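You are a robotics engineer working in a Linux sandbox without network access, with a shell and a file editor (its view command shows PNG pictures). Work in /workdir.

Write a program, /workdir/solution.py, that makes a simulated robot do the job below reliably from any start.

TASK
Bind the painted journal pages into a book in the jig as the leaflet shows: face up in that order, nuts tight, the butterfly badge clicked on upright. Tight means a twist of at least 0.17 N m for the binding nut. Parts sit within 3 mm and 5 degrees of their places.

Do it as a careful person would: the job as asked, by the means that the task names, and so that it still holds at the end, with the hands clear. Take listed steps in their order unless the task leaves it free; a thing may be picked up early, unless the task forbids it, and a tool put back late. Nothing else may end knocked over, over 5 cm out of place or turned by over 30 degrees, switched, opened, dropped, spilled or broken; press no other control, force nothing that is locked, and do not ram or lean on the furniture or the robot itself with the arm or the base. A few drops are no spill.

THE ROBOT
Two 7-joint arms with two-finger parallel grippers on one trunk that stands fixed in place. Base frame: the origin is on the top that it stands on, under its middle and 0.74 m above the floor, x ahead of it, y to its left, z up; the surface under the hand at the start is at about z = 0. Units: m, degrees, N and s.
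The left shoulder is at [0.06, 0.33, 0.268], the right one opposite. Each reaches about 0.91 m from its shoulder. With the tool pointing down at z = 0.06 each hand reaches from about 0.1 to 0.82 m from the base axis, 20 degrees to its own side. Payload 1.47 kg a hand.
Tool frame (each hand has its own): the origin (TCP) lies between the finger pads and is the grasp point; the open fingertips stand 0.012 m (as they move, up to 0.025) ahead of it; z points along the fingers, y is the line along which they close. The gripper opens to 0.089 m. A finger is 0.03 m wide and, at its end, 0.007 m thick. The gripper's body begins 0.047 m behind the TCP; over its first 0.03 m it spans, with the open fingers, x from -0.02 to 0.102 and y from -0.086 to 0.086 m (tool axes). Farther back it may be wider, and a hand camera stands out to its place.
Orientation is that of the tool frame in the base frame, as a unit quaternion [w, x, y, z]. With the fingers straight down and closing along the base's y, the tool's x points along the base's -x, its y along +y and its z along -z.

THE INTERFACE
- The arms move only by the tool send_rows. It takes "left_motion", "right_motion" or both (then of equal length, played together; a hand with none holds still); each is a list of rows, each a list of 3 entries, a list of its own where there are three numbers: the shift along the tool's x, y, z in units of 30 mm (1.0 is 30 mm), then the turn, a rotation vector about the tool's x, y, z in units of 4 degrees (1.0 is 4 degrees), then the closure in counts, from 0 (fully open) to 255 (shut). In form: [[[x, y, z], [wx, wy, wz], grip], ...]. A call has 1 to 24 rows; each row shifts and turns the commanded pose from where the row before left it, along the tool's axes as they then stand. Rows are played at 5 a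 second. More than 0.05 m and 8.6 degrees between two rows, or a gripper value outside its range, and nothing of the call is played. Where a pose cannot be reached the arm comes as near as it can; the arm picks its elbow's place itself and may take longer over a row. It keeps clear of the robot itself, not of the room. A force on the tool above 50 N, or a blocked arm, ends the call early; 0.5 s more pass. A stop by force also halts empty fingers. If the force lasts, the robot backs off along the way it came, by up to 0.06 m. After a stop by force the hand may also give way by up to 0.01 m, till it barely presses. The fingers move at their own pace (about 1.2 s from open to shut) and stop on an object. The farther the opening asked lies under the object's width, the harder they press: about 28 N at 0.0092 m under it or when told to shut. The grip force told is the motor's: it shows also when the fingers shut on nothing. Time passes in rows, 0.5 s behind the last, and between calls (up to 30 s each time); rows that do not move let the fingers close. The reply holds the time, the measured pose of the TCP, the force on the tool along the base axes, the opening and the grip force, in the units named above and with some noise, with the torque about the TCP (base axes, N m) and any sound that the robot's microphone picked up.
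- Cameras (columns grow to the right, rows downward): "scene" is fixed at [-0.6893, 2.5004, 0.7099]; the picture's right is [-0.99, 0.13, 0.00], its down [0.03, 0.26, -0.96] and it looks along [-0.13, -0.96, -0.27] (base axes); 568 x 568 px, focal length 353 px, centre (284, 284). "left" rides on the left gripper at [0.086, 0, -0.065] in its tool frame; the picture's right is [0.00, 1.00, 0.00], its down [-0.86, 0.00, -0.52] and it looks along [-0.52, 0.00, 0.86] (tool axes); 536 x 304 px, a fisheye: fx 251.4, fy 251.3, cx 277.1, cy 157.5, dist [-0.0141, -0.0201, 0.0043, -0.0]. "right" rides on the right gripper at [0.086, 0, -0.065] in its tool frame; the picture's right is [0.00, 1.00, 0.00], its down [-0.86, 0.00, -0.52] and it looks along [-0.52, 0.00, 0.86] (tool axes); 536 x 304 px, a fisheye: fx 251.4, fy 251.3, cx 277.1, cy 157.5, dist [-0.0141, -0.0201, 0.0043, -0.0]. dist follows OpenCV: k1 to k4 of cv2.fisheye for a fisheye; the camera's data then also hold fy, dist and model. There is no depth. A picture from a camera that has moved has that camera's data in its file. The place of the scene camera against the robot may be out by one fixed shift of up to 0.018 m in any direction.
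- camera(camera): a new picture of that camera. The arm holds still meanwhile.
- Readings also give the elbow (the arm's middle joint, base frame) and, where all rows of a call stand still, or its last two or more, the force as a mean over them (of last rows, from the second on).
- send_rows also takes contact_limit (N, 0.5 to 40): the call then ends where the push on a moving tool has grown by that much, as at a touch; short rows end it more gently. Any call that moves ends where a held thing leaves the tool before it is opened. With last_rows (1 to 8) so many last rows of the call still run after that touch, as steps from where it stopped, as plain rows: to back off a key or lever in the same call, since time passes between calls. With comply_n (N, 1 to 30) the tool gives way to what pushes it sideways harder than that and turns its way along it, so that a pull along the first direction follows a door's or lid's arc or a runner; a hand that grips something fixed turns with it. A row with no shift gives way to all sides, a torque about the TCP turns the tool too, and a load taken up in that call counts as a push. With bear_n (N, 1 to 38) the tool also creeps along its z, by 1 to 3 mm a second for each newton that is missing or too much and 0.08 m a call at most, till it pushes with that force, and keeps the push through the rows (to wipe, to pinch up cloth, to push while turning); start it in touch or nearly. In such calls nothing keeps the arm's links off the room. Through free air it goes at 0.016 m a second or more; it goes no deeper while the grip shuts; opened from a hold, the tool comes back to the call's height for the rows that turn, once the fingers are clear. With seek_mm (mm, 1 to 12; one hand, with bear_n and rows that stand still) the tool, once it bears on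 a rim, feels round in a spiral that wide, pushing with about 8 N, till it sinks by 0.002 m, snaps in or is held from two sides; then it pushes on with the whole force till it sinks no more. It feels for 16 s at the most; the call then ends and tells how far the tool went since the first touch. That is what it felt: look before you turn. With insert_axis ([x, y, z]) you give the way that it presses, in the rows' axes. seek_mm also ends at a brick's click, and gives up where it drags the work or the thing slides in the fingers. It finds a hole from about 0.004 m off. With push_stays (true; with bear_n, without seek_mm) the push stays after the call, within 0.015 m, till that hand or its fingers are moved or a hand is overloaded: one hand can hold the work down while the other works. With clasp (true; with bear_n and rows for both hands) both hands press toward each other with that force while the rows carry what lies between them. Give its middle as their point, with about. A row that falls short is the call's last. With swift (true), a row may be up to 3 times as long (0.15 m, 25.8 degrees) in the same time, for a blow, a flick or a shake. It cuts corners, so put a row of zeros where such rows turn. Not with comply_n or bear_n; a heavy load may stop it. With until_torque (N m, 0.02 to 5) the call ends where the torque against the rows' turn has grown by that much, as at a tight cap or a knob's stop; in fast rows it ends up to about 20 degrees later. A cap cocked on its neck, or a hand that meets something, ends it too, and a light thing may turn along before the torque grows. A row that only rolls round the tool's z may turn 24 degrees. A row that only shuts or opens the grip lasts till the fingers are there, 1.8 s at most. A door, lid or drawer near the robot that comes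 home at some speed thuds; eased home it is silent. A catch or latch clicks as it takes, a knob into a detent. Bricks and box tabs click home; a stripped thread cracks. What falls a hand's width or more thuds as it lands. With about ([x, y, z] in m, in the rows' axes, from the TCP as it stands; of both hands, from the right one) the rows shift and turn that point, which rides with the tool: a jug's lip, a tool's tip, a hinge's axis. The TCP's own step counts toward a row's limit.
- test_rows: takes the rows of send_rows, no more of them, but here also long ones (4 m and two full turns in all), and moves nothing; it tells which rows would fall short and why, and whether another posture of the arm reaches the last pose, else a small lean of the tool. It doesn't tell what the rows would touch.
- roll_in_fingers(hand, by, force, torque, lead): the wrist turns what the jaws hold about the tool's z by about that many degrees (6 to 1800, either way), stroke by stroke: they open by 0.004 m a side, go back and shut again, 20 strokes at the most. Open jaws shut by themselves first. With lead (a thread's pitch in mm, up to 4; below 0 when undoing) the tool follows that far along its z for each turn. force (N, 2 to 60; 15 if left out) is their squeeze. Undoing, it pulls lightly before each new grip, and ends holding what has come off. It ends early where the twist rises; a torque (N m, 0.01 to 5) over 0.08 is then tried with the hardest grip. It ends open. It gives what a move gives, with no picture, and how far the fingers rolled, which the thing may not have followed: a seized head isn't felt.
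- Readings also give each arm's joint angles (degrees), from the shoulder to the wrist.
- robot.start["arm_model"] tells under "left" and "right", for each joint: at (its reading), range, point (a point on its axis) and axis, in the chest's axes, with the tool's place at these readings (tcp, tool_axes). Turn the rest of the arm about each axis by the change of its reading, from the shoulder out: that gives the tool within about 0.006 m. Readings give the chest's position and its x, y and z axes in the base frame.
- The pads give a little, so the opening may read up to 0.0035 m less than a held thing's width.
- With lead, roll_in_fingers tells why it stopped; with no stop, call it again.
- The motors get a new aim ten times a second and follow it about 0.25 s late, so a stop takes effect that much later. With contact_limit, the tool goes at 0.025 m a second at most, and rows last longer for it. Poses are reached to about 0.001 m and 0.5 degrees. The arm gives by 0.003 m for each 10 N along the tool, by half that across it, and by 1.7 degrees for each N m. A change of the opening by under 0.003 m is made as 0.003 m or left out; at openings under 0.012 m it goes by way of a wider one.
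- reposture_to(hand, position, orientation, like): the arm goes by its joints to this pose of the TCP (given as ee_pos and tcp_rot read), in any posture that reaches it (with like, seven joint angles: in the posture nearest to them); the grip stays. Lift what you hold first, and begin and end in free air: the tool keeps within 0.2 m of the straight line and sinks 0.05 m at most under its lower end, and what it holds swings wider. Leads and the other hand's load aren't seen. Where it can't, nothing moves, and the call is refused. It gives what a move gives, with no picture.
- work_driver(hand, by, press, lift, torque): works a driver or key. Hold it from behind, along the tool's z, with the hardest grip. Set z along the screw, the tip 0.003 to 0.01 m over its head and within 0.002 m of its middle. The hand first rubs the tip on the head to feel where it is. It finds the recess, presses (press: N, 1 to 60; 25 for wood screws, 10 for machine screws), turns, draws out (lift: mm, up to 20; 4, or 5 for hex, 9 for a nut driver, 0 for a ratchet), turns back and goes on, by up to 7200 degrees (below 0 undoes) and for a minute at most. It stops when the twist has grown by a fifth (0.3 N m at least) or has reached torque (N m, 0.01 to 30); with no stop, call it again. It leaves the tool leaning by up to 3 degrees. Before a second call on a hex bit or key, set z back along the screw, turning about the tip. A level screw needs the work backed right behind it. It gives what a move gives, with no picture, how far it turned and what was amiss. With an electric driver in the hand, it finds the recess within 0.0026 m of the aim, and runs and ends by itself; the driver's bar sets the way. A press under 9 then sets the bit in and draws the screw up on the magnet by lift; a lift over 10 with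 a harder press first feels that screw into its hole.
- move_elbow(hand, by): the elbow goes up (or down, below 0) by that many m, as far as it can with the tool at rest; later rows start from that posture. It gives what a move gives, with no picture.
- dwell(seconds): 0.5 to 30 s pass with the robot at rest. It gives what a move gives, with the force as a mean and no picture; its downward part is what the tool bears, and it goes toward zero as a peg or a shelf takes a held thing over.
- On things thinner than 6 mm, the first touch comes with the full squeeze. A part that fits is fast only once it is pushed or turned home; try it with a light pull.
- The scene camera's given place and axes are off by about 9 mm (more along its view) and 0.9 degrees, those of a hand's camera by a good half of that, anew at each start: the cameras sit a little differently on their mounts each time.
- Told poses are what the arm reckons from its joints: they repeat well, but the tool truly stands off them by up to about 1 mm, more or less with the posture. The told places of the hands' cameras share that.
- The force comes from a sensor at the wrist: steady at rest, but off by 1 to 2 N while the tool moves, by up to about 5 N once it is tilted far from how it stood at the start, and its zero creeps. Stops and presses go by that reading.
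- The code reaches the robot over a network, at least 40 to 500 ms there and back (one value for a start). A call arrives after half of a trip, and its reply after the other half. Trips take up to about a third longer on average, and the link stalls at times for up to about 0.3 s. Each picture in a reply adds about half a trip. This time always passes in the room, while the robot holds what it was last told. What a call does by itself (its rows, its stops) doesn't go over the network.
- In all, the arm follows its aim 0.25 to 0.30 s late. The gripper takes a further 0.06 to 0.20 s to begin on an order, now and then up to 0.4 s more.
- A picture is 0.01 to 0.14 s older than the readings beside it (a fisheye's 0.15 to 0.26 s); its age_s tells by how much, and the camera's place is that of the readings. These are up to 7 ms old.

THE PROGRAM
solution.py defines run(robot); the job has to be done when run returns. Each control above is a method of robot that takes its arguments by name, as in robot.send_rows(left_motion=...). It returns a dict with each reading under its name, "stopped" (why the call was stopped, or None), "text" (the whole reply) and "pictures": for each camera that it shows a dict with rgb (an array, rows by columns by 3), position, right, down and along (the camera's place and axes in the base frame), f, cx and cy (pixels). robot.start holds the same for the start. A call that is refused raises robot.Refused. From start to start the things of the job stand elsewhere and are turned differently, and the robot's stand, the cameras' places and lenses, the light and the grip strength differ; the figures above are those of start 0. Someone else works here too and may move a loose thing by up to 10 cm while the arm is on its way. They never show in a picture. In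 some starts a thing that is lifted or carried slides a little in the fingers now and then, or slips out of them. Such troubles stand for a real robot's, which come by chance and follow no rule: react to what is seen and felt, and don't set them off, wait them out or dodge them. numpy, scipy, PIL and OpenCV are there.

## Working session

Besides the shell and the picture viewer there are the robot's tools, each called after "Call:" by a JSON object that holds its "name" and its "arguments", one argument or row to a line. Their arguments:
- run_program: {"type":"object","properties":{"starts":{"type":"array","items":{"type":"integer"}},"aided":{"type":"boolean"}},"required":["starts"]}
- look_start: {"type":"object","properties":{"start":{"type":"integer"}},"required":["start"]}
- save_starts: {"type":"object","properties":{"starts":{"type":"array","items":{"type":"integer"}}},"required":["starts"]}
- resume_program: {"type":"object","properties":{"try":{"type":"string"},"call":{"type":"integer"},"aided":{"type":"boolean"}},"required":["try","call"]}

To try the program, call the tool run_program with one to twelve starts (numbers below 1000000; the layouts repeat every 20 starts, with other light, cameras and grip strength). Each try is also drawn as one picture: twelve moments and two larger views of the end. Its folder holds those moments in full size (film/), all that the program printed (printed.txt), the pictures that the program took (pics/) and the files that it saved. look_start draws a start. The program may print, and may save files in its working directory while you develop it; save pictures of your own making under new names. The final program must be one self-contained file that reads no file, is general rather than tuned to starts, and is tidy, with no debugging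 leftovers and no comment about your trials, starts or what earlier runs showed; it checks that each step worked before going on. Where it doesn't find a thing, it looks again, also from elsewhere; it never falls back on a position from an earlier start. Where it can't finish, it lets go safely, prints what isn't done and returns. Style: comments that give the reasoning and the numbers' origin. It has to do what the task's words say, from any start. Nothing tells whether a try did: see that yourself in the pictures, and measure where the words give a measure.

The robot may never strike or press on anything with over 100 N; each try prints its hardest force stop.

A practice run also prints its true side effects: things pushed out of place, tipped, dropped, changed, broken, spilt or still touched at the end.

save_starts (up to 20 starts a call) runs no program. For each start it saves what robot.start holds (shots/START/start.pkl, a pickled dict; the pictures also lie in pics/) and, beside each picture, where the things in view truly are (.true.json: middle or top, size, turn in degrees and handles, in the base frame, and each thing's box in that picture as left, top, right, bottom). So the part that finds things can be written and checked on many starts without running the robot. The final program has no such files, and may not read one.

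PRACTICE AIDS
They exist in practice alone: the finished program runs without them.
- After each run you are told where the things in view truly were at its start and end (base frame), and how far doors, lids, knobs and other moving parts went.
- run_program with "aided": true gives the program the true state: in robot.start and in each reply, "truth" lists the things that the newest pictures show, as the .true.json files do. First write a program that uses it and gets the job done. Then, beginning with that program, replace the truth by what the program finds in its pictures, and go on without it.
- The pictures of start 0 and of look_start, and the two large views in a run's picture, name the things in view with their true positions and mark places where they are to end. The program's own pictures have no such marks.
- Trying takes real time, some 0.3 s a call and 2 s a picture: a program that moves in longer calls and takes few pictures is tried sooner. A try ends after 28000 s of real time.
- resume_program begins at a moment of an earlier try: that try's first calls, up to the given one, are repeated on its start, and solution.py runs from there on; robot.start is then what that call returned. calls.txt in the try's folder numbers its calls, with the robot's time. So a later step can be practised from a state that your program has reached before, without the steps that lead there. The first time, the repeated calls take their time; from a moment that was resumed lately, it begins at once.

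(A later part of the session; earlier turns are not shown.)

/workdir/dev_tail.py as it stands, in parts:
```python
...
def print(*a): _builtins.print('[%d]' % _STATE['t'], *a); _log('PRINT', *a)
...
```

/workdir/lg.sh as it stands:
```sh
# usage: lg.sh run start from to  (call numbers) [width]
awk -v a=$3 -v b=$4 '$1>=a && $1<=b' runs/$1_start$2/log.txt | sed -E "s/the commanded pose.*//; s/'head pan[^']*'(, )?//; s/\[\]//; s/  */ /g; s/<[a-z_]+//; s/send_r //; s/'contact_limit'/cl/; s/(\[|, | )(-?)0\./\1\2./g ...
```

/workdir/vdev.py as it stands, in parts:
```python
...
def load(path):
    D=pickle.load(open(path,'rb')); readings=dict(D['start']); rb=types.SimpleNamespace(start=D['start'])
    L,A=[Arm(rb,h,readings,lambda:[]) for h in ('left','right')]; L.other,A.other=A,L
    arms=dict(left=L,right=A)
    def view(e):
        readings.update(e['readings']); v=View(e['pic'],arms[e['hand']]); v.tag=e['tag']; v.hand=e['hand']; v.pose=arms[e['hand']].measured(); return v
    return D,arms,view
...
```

Call:
{"name": "run_program", "arguments": {
  "starts": [120,122,123,125,127,129,130,133],
  "aided": true
}}

```text
start 120: the program ran to its end; ended at 567 s after 358 calls; force stops 0; side effects: none; picture: runs/030_start120/film.png
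truly, at the start (base frame, m): red painted page middle [0.253, -0.405, 0.03], turned -86.0 degrees; yellow butterfly page middle [0.409, 0.265, 0.03], turned -93.0 degrees; teal painted page middle [0.253, 0.265, 0.03], turned -88.0 degrees; white intention page middle [0.409, 0.11, 0.03], turned -95.0 degrees; front cover middle [0.409, -0.405, 0.033], turned -87.0 degrees; spine strip middle [0.266, -0.24, 0.022], turned -90.0 degrees; binding nut middle [0.219, 0.174, 0.015], turned -76.0 degrees; binding nut middle [0.273, 0.188, 0.015], turned -111.0 degrees; butterfly badge middle [0.395, 0.022, 0.015], turned -145.0 degrees; back cover middle [0.286, -0.07, 0.044], turned -90.0 degrees; binding board middle [0.331, -0.07, 0.018], turned -90.0 degrees; binding leaflet middle [0.598, -0.07, 0.133], turned -90.0 degrees
truly, at the end (base frame, m): red painted page middle [0.286, -0.069, 0.033], turned -90.0 degrees; yellow butterfly page middle [0.286, -0.07, 0.036], turned -90.0 degrees; teal painted page middle [0.267, 0.16, 0.02], turned -99.0 degrees; white intention page middle [0.409, 0.11, 0.03], turned -96.0 degrees; front cover middle [0.409, -0.405, 0.033], turned -87.0 degrees; spine strip middle [0.266, -0.24, 0.022], turned -90.0 degrees; binding nut middle [0.219, 0.174, 0.015], turned -75.0 degrees; binding nut middle [0.273, 0.188, 0.015], turned -111.0 degrees; butterfly badge middle [0.395, 0.022, 0.015], turned -145.0 degrees; yellow brush cloth middle [0.311, 0.477, 0.021], its own corners [[0.232, 0.393, 0.004], [0.315, 0.458, 0.001], [0.359, 0.563, 0.001], [0.201, 0.465, 0.001]], 23% lying open; small blue canvas middle [0.591, -0.58, 0.009], turned -86.0 degrees
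[147] done find the jig and the parts
[182]   forced drop at 10/10
[320] done lay the red page on the posts
[358]   forced drop at 9/14
[441] done lay the yellow page on the posts
[481]   forced drop at 4/14
[507]   there is no way to get a finger under the teal page
[539]   there is no way to get a finger under the teal page
[567]   there is no way to get a finger under the teal page
[567] FAILED lay the teal page on the posts

start 122: the program ran to its end; ended at 231 s after 154 calls; force stops 0; side effects: none; picture: runs/030_start122/film.png
truly, at the start (base frame, m): red painted page middle [0.253, -0.355, 0.03], turned -86.0 degrees; yellow butterfly page middle [0.409, 0.315, 0.03], turned -93.0 degrees; teal painted page middle [0.253, 0.315, 0.03], turned -88.0 degrees; white intention page middle [0.409, 0.16, 0.03], turned -95.0 degrees; front cover middle [0.409, -0.355, 0.033], turned -87.0 degrees; spine strip middle [0.266, -0.19, 0.022], turned -90.0 degrees; binding nut middle [0.161, 0.113, 0.006], turned 108.0 degrees; binding nut middle [0.277, -0.138, 0.015], turned 68.0 degrees; butterfly badge middle [0.412, -0.127, 0.015], turned 84.0 degrees; binding leaflet middle [0.598, -0.02, 0.133], turned -90.0 degrees; binding board middle [0.331, -0.02, 0.018], turned -90.0 degrees; back cover middle [0.286, -0.02, 0.044], turned -90.0 degrees; small blue canvas middle [0.591, -0.53, 0.009], turned -86.0 degrees
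truly, at the end (base frame, m): red painted page middle [0.285, -0.214, 0.023], turned -94.0 degrees; yellow butterfly page middle [0.409, 0.315, 0.03], turned -93.0 degrees; teal painted page middle [0.253, 0.315, 0.03], turned -88.0 degrees; white intention page middle [0.409, 0.16, 0.03], turned -95.0 degrees; front cover middle [0.409, -0.355, 0.033], turned -87.0 degrees; spine strip middle [0.266, -0.189, 0.022], turned -91.0 degrees; binding nut middle [0.161, 0.113, 0.006], turned 108.0 degrees; binding nut middle [0.277, -0.134, 0.015], turned 68.0 degrees; butterfly badge middle [0.412, -0.127, 0.015], turned 84.0 degrees; yellow brush cloth middle [0.311, 0.527, 0.021], its own corners [[0.232, 0.443, 0.004], [0.315, 0.508, 0.001], [0.359, 0.613, 0.001], [0.201, 0.515, 0.001]], 23% lying open; small blue canvas middle [0.591, -0.53, 0.009], turned -86.0 degrees; small green canvas middle [0.591, 0.47, 0.009], turned -176.0 degrees
[131] done find the jig and the parts
[160]   forced drop at 5/10
[181]   there is no way to get a finger under the red page
[206]   there is no way to get a finger under the red page
[231]   there is no way to get a finger under the red page
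[231] FAILED lay the red page on the posts

start 123: the program ran to its end; ended at 931 s after 528 calls; force stops 0; side effects: none; picture: runs/030_start123/film.png
truly, at the start (base frame, m): red painted page middle [0.253, -0.255, 0.03], turned -86.0 degrees; yellow butterfly page middle [0.409, 0.415, 0.03], turned -93.0 degrees; teal painted page middle [0.253, 0.415, 0.03], turned -88.0 degrees; white intention page middle [0.409, 0.26, 0.03], turned -95.0 degrees; front cover middle [0.409, -0.255, 0.033], turned -87.0 degrees; spine strip middle [0.266, -0.09, 0.022], turned -90.0 degrees; binding nut middle [0.181, 0.238, 0.015], turned 100.0 degrees; binding nut middle [0.163, 0.426, 0.006], turned -33.0 degrees; butterfly badge middle [0.426, 0.031, 0.015], turned 6.0 degrees; binding leaflet middle [0.598, 0.08, 0.133], turned -90.0 degrees; back cover middle [0.286, 0.08, 0.044], turned -90.0 degrees; binding board middle [0.331, 0.08, 0.018], turned -90.0 degrees; small blue canvas middle [0.591, -0.43, 0.009], turned -86.0 degrees
truly, at the end (base frame, m): red painted page middle [0.287, 0.08, 0.033], turned -90.0 degrees; yellow butterfly page middle [0.286, 0.08, 0.036], turned -90.0 degrees; teal painted page middle [0.286, 0.08, 0.038], turned -90.0 degrees; front cover middle [0.286, 0.08, 0.045], turned -90.0 degrees; spine strip middle [0.266, -0.09, 0.022], turned -90.0 degrees; binding nut middle [0.181, 0.238, 0.015], turned 100.0 degrees; binding nut middle [0.163, 0.426, 0.006], turned -33.0 degrees; butterfly badge middle [0.426, 0.031, 0.015], turned 6.0 degrees; back cover middle [0.286, 0.08, 0.044], turned -90.0 degrees; binding board middle [0.331, 0.08, 0.018], turned -90.0 degrees; binding leaflet middle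 [0.598, 0.08, 0.133], turned -90.0 degrees; yellow brush cloth middle [0.311, 0.627, 0.021], its own corners [[0.232, 0.543, 0.004], [0.315, 0.608, 0.001], [0.359, 0.713, 0.001], [0.201, 0.615, 0.001]], 23% lying open
[165] done find the jig and the parts
[205]   forced drop at 9/10
[360] done lay the red page on the posts
[406]   forced drop at 4/14
[454]   the jaws did not shut on the yellow page alone
[518]   the yellow page did not go onto the posts
[554] done lay the yellow page on the posts
[601]   forced drop at 13/14
[681] done lay the teal page on the posts
[726]   forced drop at 8/9
[804] done lay the white page on the posts
[849]   forced drop at 2/10
[930] done lay the front cover on the posts

start 125: the program ran to its end; ended at 329 s after 232 calls; force stops 0; side effects: none; picture: runs/030_start125/film.png
truly, at the start (base frame, m): red painted page middle [0.203, -0.355, 0.03], turned -86.0 degrees; yellow butterfly page middle [0.359, 0.315, 0.03], turned -93.0 degrees; teal painted page middle [0.203, 0.315, 0.03], turned -88.0 degrees; white intention page middle [0.359, 0.16, 0.03], turned -95.0 degrees; front cover middle [0.359, -0.355, 0.033], turned -87.0 degrees; spine strip middle [0.216, -0.19, 0.022], turned -90.0 degrees; binding nut middle [0.14, 0.131, 0.015], turned 73.0 degrees; binding nut middle [0.235, 0.074, 0.015], turned 38.0 degrees; butterfly badge middle [0.384, -0.07, 0.015], turned -57.0 degrees; binding leaflet middle [0.548, -0.02, 0.133], turned -90.0 degrees; small blue canvas middle [0.541, -0.53, 0.009], turned -86.0 degrees; binding board middle [0.281, -0.02, 0.018], turned -90.0 degrees; back cover middle [0.236, -0.02, 0.044], turned -90.0 degrees
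truly, at the end (base frame, m): red painted page middle [0.236, -0.021, 0.033], turned -90.0 degrees; yellow butterfly page middle [0.337, 0.247, 0.032], turned -92.0 degrees; teal painted page middle [0.203, 0.315, 0.03], turned -88.0 degrees; white intention page middle [0.359, 0.16, 0.03], turned -95.0 degrees; front cover middle [0.359, -0.355, 0.033], turned -87.0 degrees; spine strip middle [0.216, -0.19, 0.022], turned -90.0 degrees; binding nut middle [0.14, 0.131, 0.015], turned 73.0 degrees; binding nut middle [0.235, 0.074, 0.015], turned 38.0 degrees; butterfly badge middle [0.384, -0.07, 0.015], turned -57.0 degrees; binding leaflet middle [0.548, -0.02, 0.133], turned -90.0 degrees; yellow brush cloth middle [0.261, 0.527, 0.021], its own corners [[0.182, 0.443, 0.004], [0.266, 0.508, 0.001], [0.309, 0.613, 0.001], [0.151, 0.515, 0.001]], 23% lying open; binding board middle [0.281, -0.02, 0.018], turned -90.0 degrees; back cover middle [0.236, -0.02, 0.044], turned -90.0 degrees; small green canvas middle [0.541, 0.47, 0.009], turned -176.0 degrees
[136] done find the jig and the parts
[166]   forced drop at 2/10
[241] done lay the red page on the posts
[276]   forced drop at 2/14
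[296]   the right arm finds no way to its parking place
[312]   the right arm finds no way to its parking place
[328]   the right arm finds no way to its parking place
[328] FAILED lay the yellow page on the posts

start 127: the program ran to its end; ended at 458 s after 342 calls; force stops 0; side effects: none; picture: runs/030_start127/film.png
truly, at the start (base frame, m): red painted page middle [0.203, -0.455, 0.03], turned -86.0 degrees; yellow butterfly page middle [0.359, 0.215, 0.03], turned -93.0 degrees; teal painted page middle [0.203, 0.215, 0.03], turned -88.0 degrees; white intention page middle [0.359, 0.06, 0.03], turned -95.0 degrees; front cover middle [0.359, -0.455, 0.033], turned -87.0 degrees; spine strip middle [0.216, -0.29, 0.022], turned -90.0 degrees; binding nut middle [0.23, 0.121, 0.015], turned -14.0 degrees; binding nut middle [0.231, 0.08, 0.015], turned 90.0 degrees; butterfly badge middle [0.378, -0.094, 0.015], turned -46.0 degrees; binding leaflet middle [0.548, -0.12, 0.133], turned -90.0 degrees; binding board middle [0.281, -0.12, 0.018], turned -90.0 degrees; back cover middle [0.236, -0.12, 0.044], turned -90.0 degrees; small blue canvas middle [0.541, -0.63, 0.009], turned -86.0 degrees
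truly, at the end (base frame, m): red painted page middle [0.237, -0.12, 0.033], turned -90.0 degrees; yellow butterfly page middle [0.236, -0.12, 0.036], turned -90.0 degrees; teal painted page middle [0.252, -0.038, 0.044], turned -91.0 degrees; white intention page middle [0.353, 0.066, 0.03], turned -96.0 degrees; front cover middle [0.363, -0.451, 0.033], turned -79.0 degrees; spine strip middle [0.216, -0.29, 0.022], turned -90.0 degrees; binding nut middle [0.23, 0.121, 0.015], turned -14.0 degrees; binding nut middle [0.229, 0.081, 0.015], turned 93.0 degrees; butterfly badge middle [0.378, -0.094, 0.015], turned -46.0 degrees; back cover middle [0.236, -0.12, 0.044], turned -90.0 degrees; binding board middle [0.281, -0.12, 0.018], turned -90.0 degrees; binding leaflet middle [0.548, -0.12, 0.133], turned -90.0 degrees; yellow brush cloth middle [0.261, 0.427, 0.021], its own corners [[0.182, 0.343, 0.004], [0.266, 0.408, 0.001], [0.309, 0.513, 0.001], [0.151, 0.415, 0.001]], 23% lying open; small green canvas middle [0.541, 0.37, 0.009], turned -176.0 degrees
[133] done find the jig and the parts
[163]   forced drop at 8/10
[204]   the finger met something on its way under the red page
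[262] done lay the red page on the posts
[295]   forced drop at 6/14
[355] done lay the yellow page on the posts
[391]   forced drop at 9/14
[414]   the teal page no longer shows where it was
[436]   the teal page no longer shows where it was
[457]   the teal page no longer shows where it was
[457] FAILED lay the teal page on the posts

start 129: the program ran to its end; ended at 604 s after 397 calls; force stops 1, the hardest at 50 N; side effects: none; picture: runs/030_start129/film.png
truly, at the start (base frame, m): red painted page middle [0.203, -0.405, 0.03], turned -86.0 degrees; yellow butterfly page middle [0.359, 0.265, 0.03], turned -93.0 degrees; teal painted page middle [0.203, 0.265, 0.03], turned -88.0 degrees; white intention page middle [0.359, 0.11, 0.03], turned -95.0 degrees; front cover middle [0.359, -0.405, 0.033], turned -87.0 degrees; spine strip middle [0.216, -0.24, 0.022], turned -90.0 degrees; binding nut middle [0.234, 0.078, 0.015], turned 41.0 degrees; butterfly badge middle [0.336, -0.197, 0.015], turned -119.0 degrees; binding leaflet middle [0.548, -0.07, 0.133], turned -90.0 degrees; back cover middle [0.236, -0.07, 0.044], turned -90.0 degrees; binding board middle [0.281, -0.07, 0.018], turned -90.0 degrees; small blue canvas middle [0.541, -0.58, 0.009], turned -86.0 degrees
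truly, at the end (base frame, m): red painted page middle [0.237, -0.07, 0.033], turned -90.0 degrees; yellow butterfly page middle [0.237, -0.071, 0.036], turned -90.0 degrees; teal painted page middle [0.216, 0.159, 0.01], turned -95.0 degrees; white intention page middle [0.359, 0.11, 0.03], turned -95.0 degrees; front cover middle [0.359, -0.405, 0.033], turned -87.0 degrees; spine strip middle [0.216, -0.24, 0.022], turned -90.0 degrees; binding nut middle [0.036, 0.146, 0.006], turned 134.0 degrees; binding nut middle [0.234, 0.078, 0.015], turned 41.0 degrees; butterfly badge middle [0.336, -0.197, 0.015], turned -119.0 degrees; yellow brush cloth middle [0.261, 0.477, 0.021], its own corners [[0.182, 0.393, 0.004], [0.266, 0.458, 0.001], [0.309, 0.563, 0.001], [0.151, 0.465, 0.001]], 23% lying open; small blue canvas middle [0.541, -0.58, 0.009], turned -86.0 degrees; small green canvas middle [0.541, 0.42, 0.009], turned -176.0 degrees
[139] done find the jig and the parts
[172]   forced drop at 3/10
[242] done lay the red page on the posts
[281]   forced drop at 3/14
[332]   the left hand did not get where it was sent: stopped in row 4 (left hand): the arm was blocked (hand on something outside); the commanded pose is now the measured one
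[379]   the jaws did not shut on the yellow page alone
[462] done lay the yellow page on the posts
[513]   forced drop at 3/14
[546]   there is no way to get a finger under the teal page
[576]   there is no way to get a finger under the teal page
[603]   there is no way to get a finger under the teal page
[603] FAILED lay the teal page on the posts

start 130: the program ran to its end; ended at 578 s after 352 calls; force stops 0; side effects: none; picture: runs/030_start130/film.png
truly, at the start (base frame, m): red painted page middle [0.253, -0.455, 0.03], turned -86.0 degrees; yellow butterfly page middle [0.409, 0.215, 0.03], turned -93.0 degrees; teal painted page middle [0.253, 0.215, 0.03], turned -88.0 degrees; white intention page middle [0.409, 0.06, 0.03], turned -95.0 degrees; front cover middle [0.409, -0.455, 0.033], turned -87.0 degrees; spine strip middle [0.266, -0.29, 0.022], turned -90.0 degrees; binding nut middle [0.181, 0.023, 0.015], turned -132.0 degrees; binding nut middle [0.113, 0.161, 0.006], turned -113.0 degrees; butterfly badge middle [0.412, -0.248, 0.015], turned 20.0 degrees; binding leaflet middle [0.598, -0.12, 0.133], turned -90.0 degrees; back cover middle [0.286, -0.12, 0.044], turned -90.0 degrees; binding board middle [0.331, -0.12, 0.018], turned -90.0 degrees; small blue canvas middle [0.591, -0.63, 0.009], turned -86.0 degrees
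truly, at the end (base frame, m): red painted page middle [0.286, -0.12, 0.033], turned -90.0 degrees; yellow butterfly page middle [0.286, -0.12, 0.036], turned -90.0 degrees; teal painted page middle [0.272, 0.053, 0.01], turned -87.0 degrees; white intention page middle [0.409, 0.06, 0.03], turned -95.0 degrees; front cover middle [0.409, -0.455, 0.033], turned -87.0 degrees; spine strip middle [0.266, -0.29, 0.022], turned -90.0 degrees; binding nut middle [0.181, 0.023, 0.015], turned -132.0 degrees; binding nut middle [0.113, 0.161, 0.006], turned -113.0 degrees; butterfly badge middle [0.412, -0.248, 0.015], turned 20.0 degrees; yellow brush cloth middle [0.311, 0.427, 0.021], its own corners [[0.232, 0.343, 0.004], [0.316, 0.408, 0.001], [0.359, 0.513, 0.001], [0.201, 0.415, 0.001]], 23% lying open; small blue canvas middle [0.591, -0.63, 0.009], turned -86.0 degrees
[152] done find the jig and the parts
[188]   forced drop at 10/10
[337] done lay the red page on the posts
[378]   forced drop at 11/14
[443] done lay the yellow page on the posts
[483]   forced drop at 5/14
[517]   there is no way to get a finger under the teal page
[547]   there is no way to get a finger under the teal page
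[577]   there is no way to get a finger under the teal page
[577] FAILED lay the teal page on the posts

start 133: the program ran to its end; ended at 296 s after 161 calls; force stops 0; side effects: none; picture: runs/030_start133/film.png
truly, at the start (base frame, m): red painted page middle [0.253, -0.405, 0.03], turned -86.0 degrees; yellow butterfly page middle [0.409, 0.265, 0.03], turned -93.0 degrees; teal painted page middle [0.253, 0.265, 0.03], turned -88.0 degrees; white intention page middle [0.409, 0.11, 0.03], turned -95.0 degrees; front cover middle [0.409, -0.405, 0.033], turned -87.0 degrees; spine strip middle [0.266, -0.24, 0.022], turned -90.0 degrees; binding nut middle [0.212, 0.149, 0.015], turned -73.0 degrees; binding nut middle [0.282, 0.156, 0.015], turned -111.0 degrees; butterfly badge middle [0.44, -0.017, 0.015], turned 101.0 degrees; back cover middle [0.286, -0.07, 0.044], turned -90.0 degrees; binding board middle [0.331, -0.07, 0.018], turned -90.0 degrees; binding leaflet middle [0.598, -0.07, 0.133], turned -90.0 degrees
truly, at the end (base frame, m): red painted page middle [0.291, -0.264, 0.023], turned -89.0 degrees; yellow butterfly page middle [0.409, 0.265, 0.03], turned -93.0 degrees; teal painted page middle [0.253, 0.265, 0.03], turned -88.0 degrees; white intention page middle [0.409, 0.11, 0.03], turned -95.0 degrees; front cover middle [0.409, -0.405, 0.033], turned -87.0 degrees; spine strip middle [0.266, -0.24, 0.022], turned -90.0 degrees; binding nut middle [0.212, 0.149, 0.015], turned -73.0 degrees; binding nut middle [0.282, 0.156, 0.015], turned -111.0 degrees; butterfly badge middle [0.44, -0.017, 0.015], turned 101.0 degrees; yellow brush cloth middle [0.311, 0.477, 0.021], its own corners [[0.232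, 0.393, 0.004], [0.315, 0.458, 0.001], [0.359, 0.563, 0.001], [0.201, 0.465, 0.001]], 23% lying open; small blue canvas middle [0.591, -0.58, 0.009], turned -86.0 degrees
[162] done find the jig and the parts
[200]   forced drop at 6/10
[234]   there is no way to get a finger under the red page
[264]   there is no way to get a finger under the red page
[295]   there is no way to get a finger under the red page
[295] FAILED lay the red page on the posts
```

```bash
cd /workdir; grep -h "  pose " runs/030*/log.txt | sed -E 's/  */ /g; s/0\./\./g' | awk '!s[$4 $(NF-6) $(NF-5)]++' | cut -c1-150; sh lg.sh 030 125 196 232 210 | grep -v fit | head -24
```

```text
 127 202.8 pose red page [ .3142 -.1515 .0327] y2.1 tilt18.3 | TRUE red pa [.316, -.151, .032] y-86.0 t17 z[.009, .056]
 161 26.9 pose red page [ .2489 -.4171 .0313] y1.0 tilt.7 | TRUE red pa [.25, -.417, .03] y-89.0 t0 z[.029, .032]
 243 379.6 pose yellow page [.3464 .0056 .0537] y-3.6 tilt14.4 | TRUE yellow [.347, .006, .053] y-92.0 t14 z[.032, .075]
 324 496.8 pose teal page [.2653 .1595 .0197] y-9.2 tilt7.4 | TRUE teal p [.267, .16, .02] y-99.0 t7 z[.009, .03]
 120 172.6 pose red page [ .2842 -.2134 .0234] y-4.5 tilt1.5 | TRUE red pa [.285, -.214, .023] y-94.0 t11 z[.009, .036]
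 120 223.3 pose red page [ .3104 -.0223 .034 ] y1.5 tilt6.9 | TRUE red pa [.312, -.022, .033] y-88.0 t7 z[.024, .042]
 151 293.9 pose red page [ .2503 -.2495 .0313] y5.8 tilt.8 | TRUE red pa [.251, -.25, .03] y-84.0 t0 z[.029, .032]
 227 424.7 pose yellow page [.3797 .2948 .0334] y-6.1 tilt.1 | TRUE yellow [.381, .295, .033] y-96.0 t0 z[.031, .034]
 252 472.4 pose yellow page [.3745 .3238 .0249] y-.5 tilt13.1 | TRUE yellow [.376, .324, .025] y-91.0 t13 z[.009, .041]
 342 619.0 pose teal page [.3092 .0404 .0383] y-.8 tilt1.2 | TRUE teal p [.311, .041, .038] y-9.0 t0 z[.037, .04]
 419 744.9 pose white page [.3243 .0442 .0424] y.6 tilt.1 | TRUE white [.326, .044, .041] y-89.0 t0 z[.039, .042]
 491 866.8 pose front cover [ .3912 -.2121 .0282] y3.9 tilt14.1 | TRUE front [.392, -.212, .029] y-86.0 t14 z[.009, .05]
 126 185.2 pose red page [ .2225 -.3242 .0298] y1.1 tilt1.6 | TRUE red pa [.223, -.325, .03] y-89.0 t0 z[.029, .032]
 207 289.8 pose yellow page [.336 .2484 .0327] y-2.0 tilt1.6 | TRUE yellow [.337, .247, .032] y-92.0 t2 z[.029, .035]
 127 18.2 pose red page [ .25 -.2569 .0205] y.1 tilt14.3 | TRUE red pa [.251, -.258, .021] y-9.0 t10 z[.009, .034]
 152 217.7 pose red page [ .2503 -.256 .0196] y-.3 tilt11.7 | TRUE red pa [.251, -.257, .021] y-9.0 t10 z[.009, .033]
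 228 308.6 pose yellow page [.3004 .0375 .0265] y-3.4 tilt12.8 | TRUE yellow [.301, .038, .027] y-93.0 t12 z[.011, .042]
 300 403.1 pose teal page [ .2504 -.0387 .0423] y-.8 tilt31.7 | TRUE teal p [.252, -.038, .044] y-91.0 t32 z[.009, .078]
 120 186.3 pose red page [ .229 -.3347 .0276] y-2.8 tilt12.4 | TRUE red pa [.228, -.335, .027] y-94.0 t12 z[.009, .045]
 198 296.6 pose yellow page [.3392 .1761 .0326] y-3.2 tilt1.3 | TRUE yellow [.339, .175, .032] y-93.0 t1 z[.029, .035]
 233 353.8 pose yellow page [.3123 .1834 .0321] y-8.3 tilt4.4 | TRUE yellow [.312, .182, .032] y-98.0 t5 z[.024, .04]
 258 393.9 pose yellow page [.3145 .1912 .0322] y-1.3 tilt5.4 | TRUE yellow [.314, .19, .032] y-10.0 t5 z[.024, .04]
 327 484.3 pose teal page [.1957 .2672 .0304] y.2 tilt1.5 | TRUE teal p [.196, .266, .03] y-9.0 t0 z[.029, .032]
 360 533.2 pose teal page [.217 .1603 .0106] y-4.9 tilt.6 | TRUE teal p [.216, .159, .01] y-95.0 t0 z[.009, .012]
 121 203.2 pose red page [ .3158 -.1962 .0337] y2.2 tilt19.7 | TRUE red pa [.316, -.197, .034] y-86.0 t18 z[.009, .058]
 155 264.8 pose red page [ .2514 -.4666 .0306] y.8 tilt.7 | TRUE red pa [.252, -.467, .03] y-89.0 t0 z[.029, .032]
 240 393.1 pose yellow page [ .3504 -.0786 .0441] y-7.6 tilt32.4 | TRUE yellow [.351, -.079, .044] y-98.0 t32 z[.009, .078]
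 318 505.4 pose teal page [.2723 .0539 .0107] y2.8 tilt.5 | TRUE teal p [.272, .053, .01] y-87.0 t0 z[.009, .012]
 127 223.6 pose red page [ .2908 -.2644 .022 ] y.9 tilt12.8 | TRUE red pa [.291, -.264, .023] y-89.0 t11 z[.009, .036]
 196 280.5 look_at repost r [.3445 .2096 .2004] w .0 F [.1 -.6 .3] [54 17 6 106 13 41 -39] 
 198 281.7 look_at r [.3449 .21 .1412] w .0 F [.5 -.4 .5] 
 199 283.7 look_at r [.3445 .2099 .1407] w .0887 F [.3 -.6 .1] 
 201 284.8 look_at camera right #32
 202 286.4 look_at r [.3449 .2092 .2001] w .0887 F [.3 -.3 .2] 
 203 287.4 look_at repost r [.426 .1903 .1999] w .0887 F [.4 -.3 -.6] [49 23 3 97 16 45 -48] 
 205 288.6 look_at r [.4263 .1903 .1408] w .0887 F [.1 -.5 .6] 
 207 289.8 look_at camera right #33
 207 289.8 pose yellow page [.336 .2484 .0327] y-2.0 tilt1.6 | TRUE yellow [.337 .247 .032] y-92.0 t2 z[.029 .035]
 208 296.9 take_sheet<> r [.4255 .1897 .1998] w .0887 F [.1 -.5 -.1] 
 208 296.9 PRINT the right arm finds no way to its parking place
 209 298.6 look_at repost r [.3658 .1978 .2004] w .0887 F [.6 -.4 .1] [52 22 3 96 21 55 -77] 
 211 299.8 look_at r [.3661 .198 .1437] w .0887 F [.9 -.5 .6] 
 213 300.9 look_at camera right #34
 214 302.5 look_at r [.3653 .1973 .1997] w .0887 F [.7 -.7 .2] 
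 215 303.9 look_at repost r [.4256 .1901 .2001] w .0887 F [.2 -.6 .2] [53 23 -2 97 18 46 -50] 
 217 305.1 look_at r [.4262 .1909 .1419] w .0887 F [.4 -.5 .3] 
 219 306.2 look_at camera right #35
 219 306.2 pose yellow page [.3359 .2485 .0329] y-2.0 tilt1.5 | TRUE yellow [.337 .247 .032] y-92.0 t2 z[.029 .035]
 220 312.5 take_sheet<> r [.4252 .1903 .1999] w .0887 F [.6 -.4 -.5] 
 220 312.5 PRINT the right arm finds no way to its parking place
 221 314.2 look_at repost r [.3653 .1979 .1996] w .0887 F [1.3 -.6 .2] [52 22 3 96 21 55 -77] 
 223 315.4 look_at r [.3655 .1977 .1434] w .0887 F [.8 -.5 .6] 
 225 316.5 look_at camera right #36
```

```bash
cd /workdir; sh lg.sh 030 129 199 225 200 | grep -v "fit examine" | cut -c1-220; sh lg.sh 030 127 300 309 200
```

```text
 199 303.1 take_sheet<> r [.333 .0687 .2] w .0888 F [-1.0 .0 -.5] 
 200 306.3 take_sheet<> repost r [.4191 -.4431 .4323] w .0888 F [-.4 -.1 .0] [-17 -25 0 110 0 85 48] 
 201 308.5 take_sheet<> repost r [.2803 -.5746 .3] w .0888 F [-.7 -.1 .3] [-18 -32 -23 132 -12 78 54] 
 203 310.4 take_sheet<> r [.2803 -.5745 .3] w .0888 F [-.6 .1 .3] 
 204 318.6 take_sheet<> repost l [.4243 .2279 .1994] w .0888 F [.4 .2 -.3] [1 18 3 102 16 102 94] 
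 206 320.1 take_sheet<> l [.4253 .2281 .1206] w .0888 F [.5 -.2 .2] 
 208 321.2 check_still_there camera left #32
 208 321.2 fit check_still_there [.3388 .1763 .0339] y-3.1 tilt1.3 sh0.68 | TRUE yellow [.339 .175 .032] y-93.0 t1 z[.029 .035]
 209 323.6 take_sheet<> l [.4245 .2286 .0707] w .0276 F [.5 .1 .3] 
 210 325.8 take_sheet<> l {cl: 5} [.4012 .2204 .0459] w .0276 F [.6 .0 .0] 
 211 328.1 take_sheet<> l [.3856 .2208 .0734] w .0276 F [.5 .2 -.1] ['the left wrist leant on something up to 58 N' 'hardest press of base trunk or arm so far: 58 N' 'stops so far: 1' 'stopped in row 
 212 329.6 take_sheet<> l [.3857 .2208 .0735] w .0 F [.3 .3 -.1] ['hardest press of base trunk or arm so far: 58 N' 'stops so far: 1']
 213 331.1 withdraw l [.3857 .2208 .0734] w .028 F [.5 .2 -.3] ['hardest press of base trunk or arm so far: 58 N' 'stops so far: 1']
 214 332.4 withdraw l [.3933 .2206 .0759] w .028 F [.7 .0 -.1] ['the left wrist leant on something up to 22 N' 'hardest press of base trunk or arm so far: 58 N' 'stops so far: 2' 'stopped in row 4 (le
 214 332.4 PRINT the left hand did not get where it was sent: stopped in row 4 (left hand): the arm was blocked (hand on something outside); 
 215 333.5 make_safe l [.3933 .2205 .0995] w .028 F [.4 .1 -.3] ['the left wrist leant on something up to 9 N' 'hardest press of base trunk or arm so far: 58 N' 'stops so far: 2']
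 216 334.9 look_at l [.3929 .2202 .1871] w .028 F [.2 .2 -.2] ['the left wrist leant on something up to 31 N' 'hardest press of base trunk or arm so far: 58 N' 'stops so far: 3 the hardest at 50 N' 's
 217 336.1 look_at repost l [.3962 .2445 .1933] w .028 F [.5 .4 -.1] [2 25 -1 99 18 113 97] ['the left wrist leant on something up to 41 N' 'hardest press of base trunk or arm so far: 58 N' 'stops so 
 218 338.1 look_at repost l [.3111 .6096 .4335] w .028 F [-.1 .2 -.1] [-48 -25 0 110 0 85 93] ['the left wrist leant on something up to 38 N' 'hardest press of base trunk or arm so far: 58 N' 'stops s
 219 339.5 look_at repost l [.2797 .5752 .2994] w .028 F [.0 .1 .1] [-46 -30 -2 133 -1 77 88] ['hardest press of base trunk or arm so far: 58 N' 'stops so far: 4 the hardest at 50 N']
 221 340.6 look_at l [.2797 .5757 .3002] w .028 F [-.1 .2 .1] ['hardest press of base trunk or arm so far: 58 N' 'stops so far: 4 the hardest at 50 N']
 222 343.6 look_at repost r [.2019 .0186 .4331] w .0888 F [-.4 -.2 -.3] [65 -25 2 110 1 85 52] ['hardest press of base trunk or arm so far: 58 N' 'stops so far: 4 the hardest at 50 N']
 223 345.6 look_at repost r [.2884 .1472 .1995] w .0888 F [-.8 -.5 .2] [61 3 7 123 -20 39 52] ['hardest press of base trunk or arm so far: 58 N' 'stops so far: 4 the hardest at 50 N']
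 225 346.8 look_at r [.2886 .1463 .1428] w .0888 F [-.3 -.3 -.3] ['hardest press of base trunk or arm so far: 58 N' 'stops so far: 4 the hardest at 50 N']
 300 403.1 look_at camera right #44
 300 403.1 pose teal page [ .2504 -.0387 .0423] y-0.8 tilt31.7 | TRUE teal p [.252 -.038 .044] y-91.0 t32 z[.009 .078]
 301 410.1 take_sheet r [.3356 -.1121 .1999] w .0889 F [.5 -.4 .0] 
 302 412.2 take_sheet repost r [.2956 -.1096 .1998] w .0889 F [.3 .0 -.2] [21 -42 4 165 50 50 -6] 
 304 413.1 take_sheet r [.2962 -.1102 .1653] w .0889 F [.2 -.4 -.1] 
 306 414.1 check_still_there camera right #45
 306 414.1 fit check_still_there [ .247 -.0339 .0408] y-2.3 tilt31.7 sh0.45 | TRUE teal p [.252 -.038 .044] y-91.0 t32 z[.009 .078]
 306 414.1 PRINT the teal page no longer shows where it was
 307 415.3 look_at r [.2955 -.1096 .2001] w .0889 F [.0 -.2 .2] 
 308 417.8 look_at repost r [.2799 -.0886 .2] w .0889 F [.2 -.1 .1] [36 -29 -1 151 23 58 -96] 
```

```bash
cd /workdir; ls runs/030_start129/film | head -20; python3 - <<'E'
import cv2,glob,numpy as np
fs=sorted(glob.glob('/workdir/runs/030_start129/film/*'))
ims=[cv2.imread(f) for f in fs]; print([i.shape for i in ims])
a=cv2.imread('/workdir/shots/9/pics/000_scene.png'); a=cv2.resize(a[130:330,110:330],None,fx=2.4,fy=2.4,interpolation=cv2.INTER_CUBIC)
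b=ims[6]; b=cv2.resize(b,(int(b.shape[1]*480/b.shape[0]),480))
cv2.imwrite('/workdir/view/a.png',np.hstack([a,b]))
E
```

```text
00_0s.png
01_27s.png
02_50s.png
03_79s.png
04_132s.png
05_165s.png
06_199s.png
07_249s.png
08_319s.png
09_394s.png
10_493s.png
11_604s.png
[(400, 640, 3), (400, 640, 3), (400, 640, 3), (400, 640, 3), (400, 640, 3), (400, 640, 3), (400, 640, 3), (400, 640, 3), (400, 640, 3), (400, 640, 3), (400, 640, 3), (400, 640, 3)]
```

View /workdir/view/a.png

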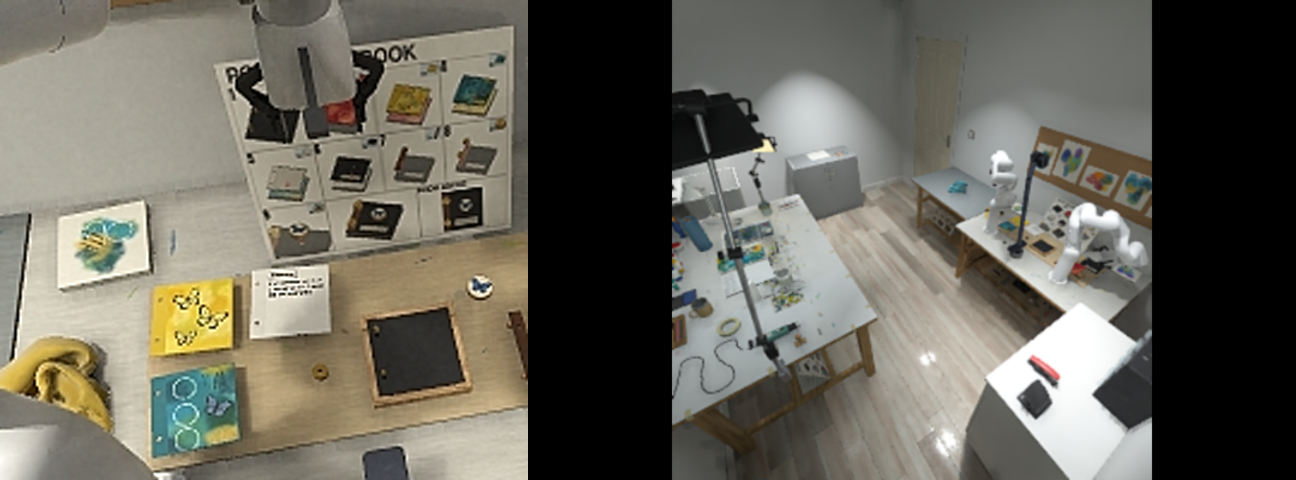

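```bash
cd /workdir; cat > t1.py <<'E'
import json,cv2,numpy as np
out=[]
for n in (9,0,3,7):
    c=json.load(open(f'shots/{n}/pics/000_scene.json')); im=cv2.imread(f'shots/{n}/pics/000_scene.png')
    T=json.load(open(f'shots/{n}/pics/000_scene.true.json'))['things']
    print(n,c['position'],[ (t['name'],t['centre'],t.get('size')) for t in T if 'leaflet' in t['name'] or 'canvas' in t['name']])
    xs=np.arange(.45,.85,.002); ys=np.arange(-.8,.8,.002)
    P=np.stack(np.meshgrid(xs[::-1],ys[::-1],indexing='ij'),-1); P=np.concatenate([P,0*P[...,:1]],-1)-c['position']
    q=P@np.array([c['right'],c['down'],c['along']]).T
    u=c['cx']+c['f']*q[...,0]/q[...,2]; v=c['cy']+c['f']*q[...,1]/q[...,2]
    o=cv2.remap(im,u.astype('f4'),v.astype('f4'),cv2.INTER_CUBIC)
    for x in (.6,.65,.7,.75): 
        r=int((.85-x)/.002); o[r,::6]=(0,0,255); cv2.putText(o,str(x),(0,r),0,.4,(0,0,255))
    out.append(o)
cv2.imwrite('view/a.png',np.vstack(out))
E
python3 t1.py
```

```text
9 [-0.0905, -0.0116, 0.7558] [('binding leaflet', [0.548, -0.07, 0.133], [0.42, 0.193, 0.265]), ('small blue canvas', [0.541, -0.58, 0.009], [0.15, 0.15, 0.017])]
0 [-0.6893, 2.5004, 0.7099] [('small blue canvas', [0.591, -0.58, 0.009], [0.15, 0.15, 0.017]), ('binding leaflet', [0.598, -0.07, 0.133], [0.42, 0.193, 0.265])]
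3 [-0.8318, 2.5736, 0.949] [('binding leaflet', [0.598, 0.08, 0.133], [0.42, 0.193, 0.265])]
7 [-1.8712, -0.867, 1.156] [('binding leaflet', [0.548, -0.12, 0.133], [0.42, 0.193, 0.265])]
```

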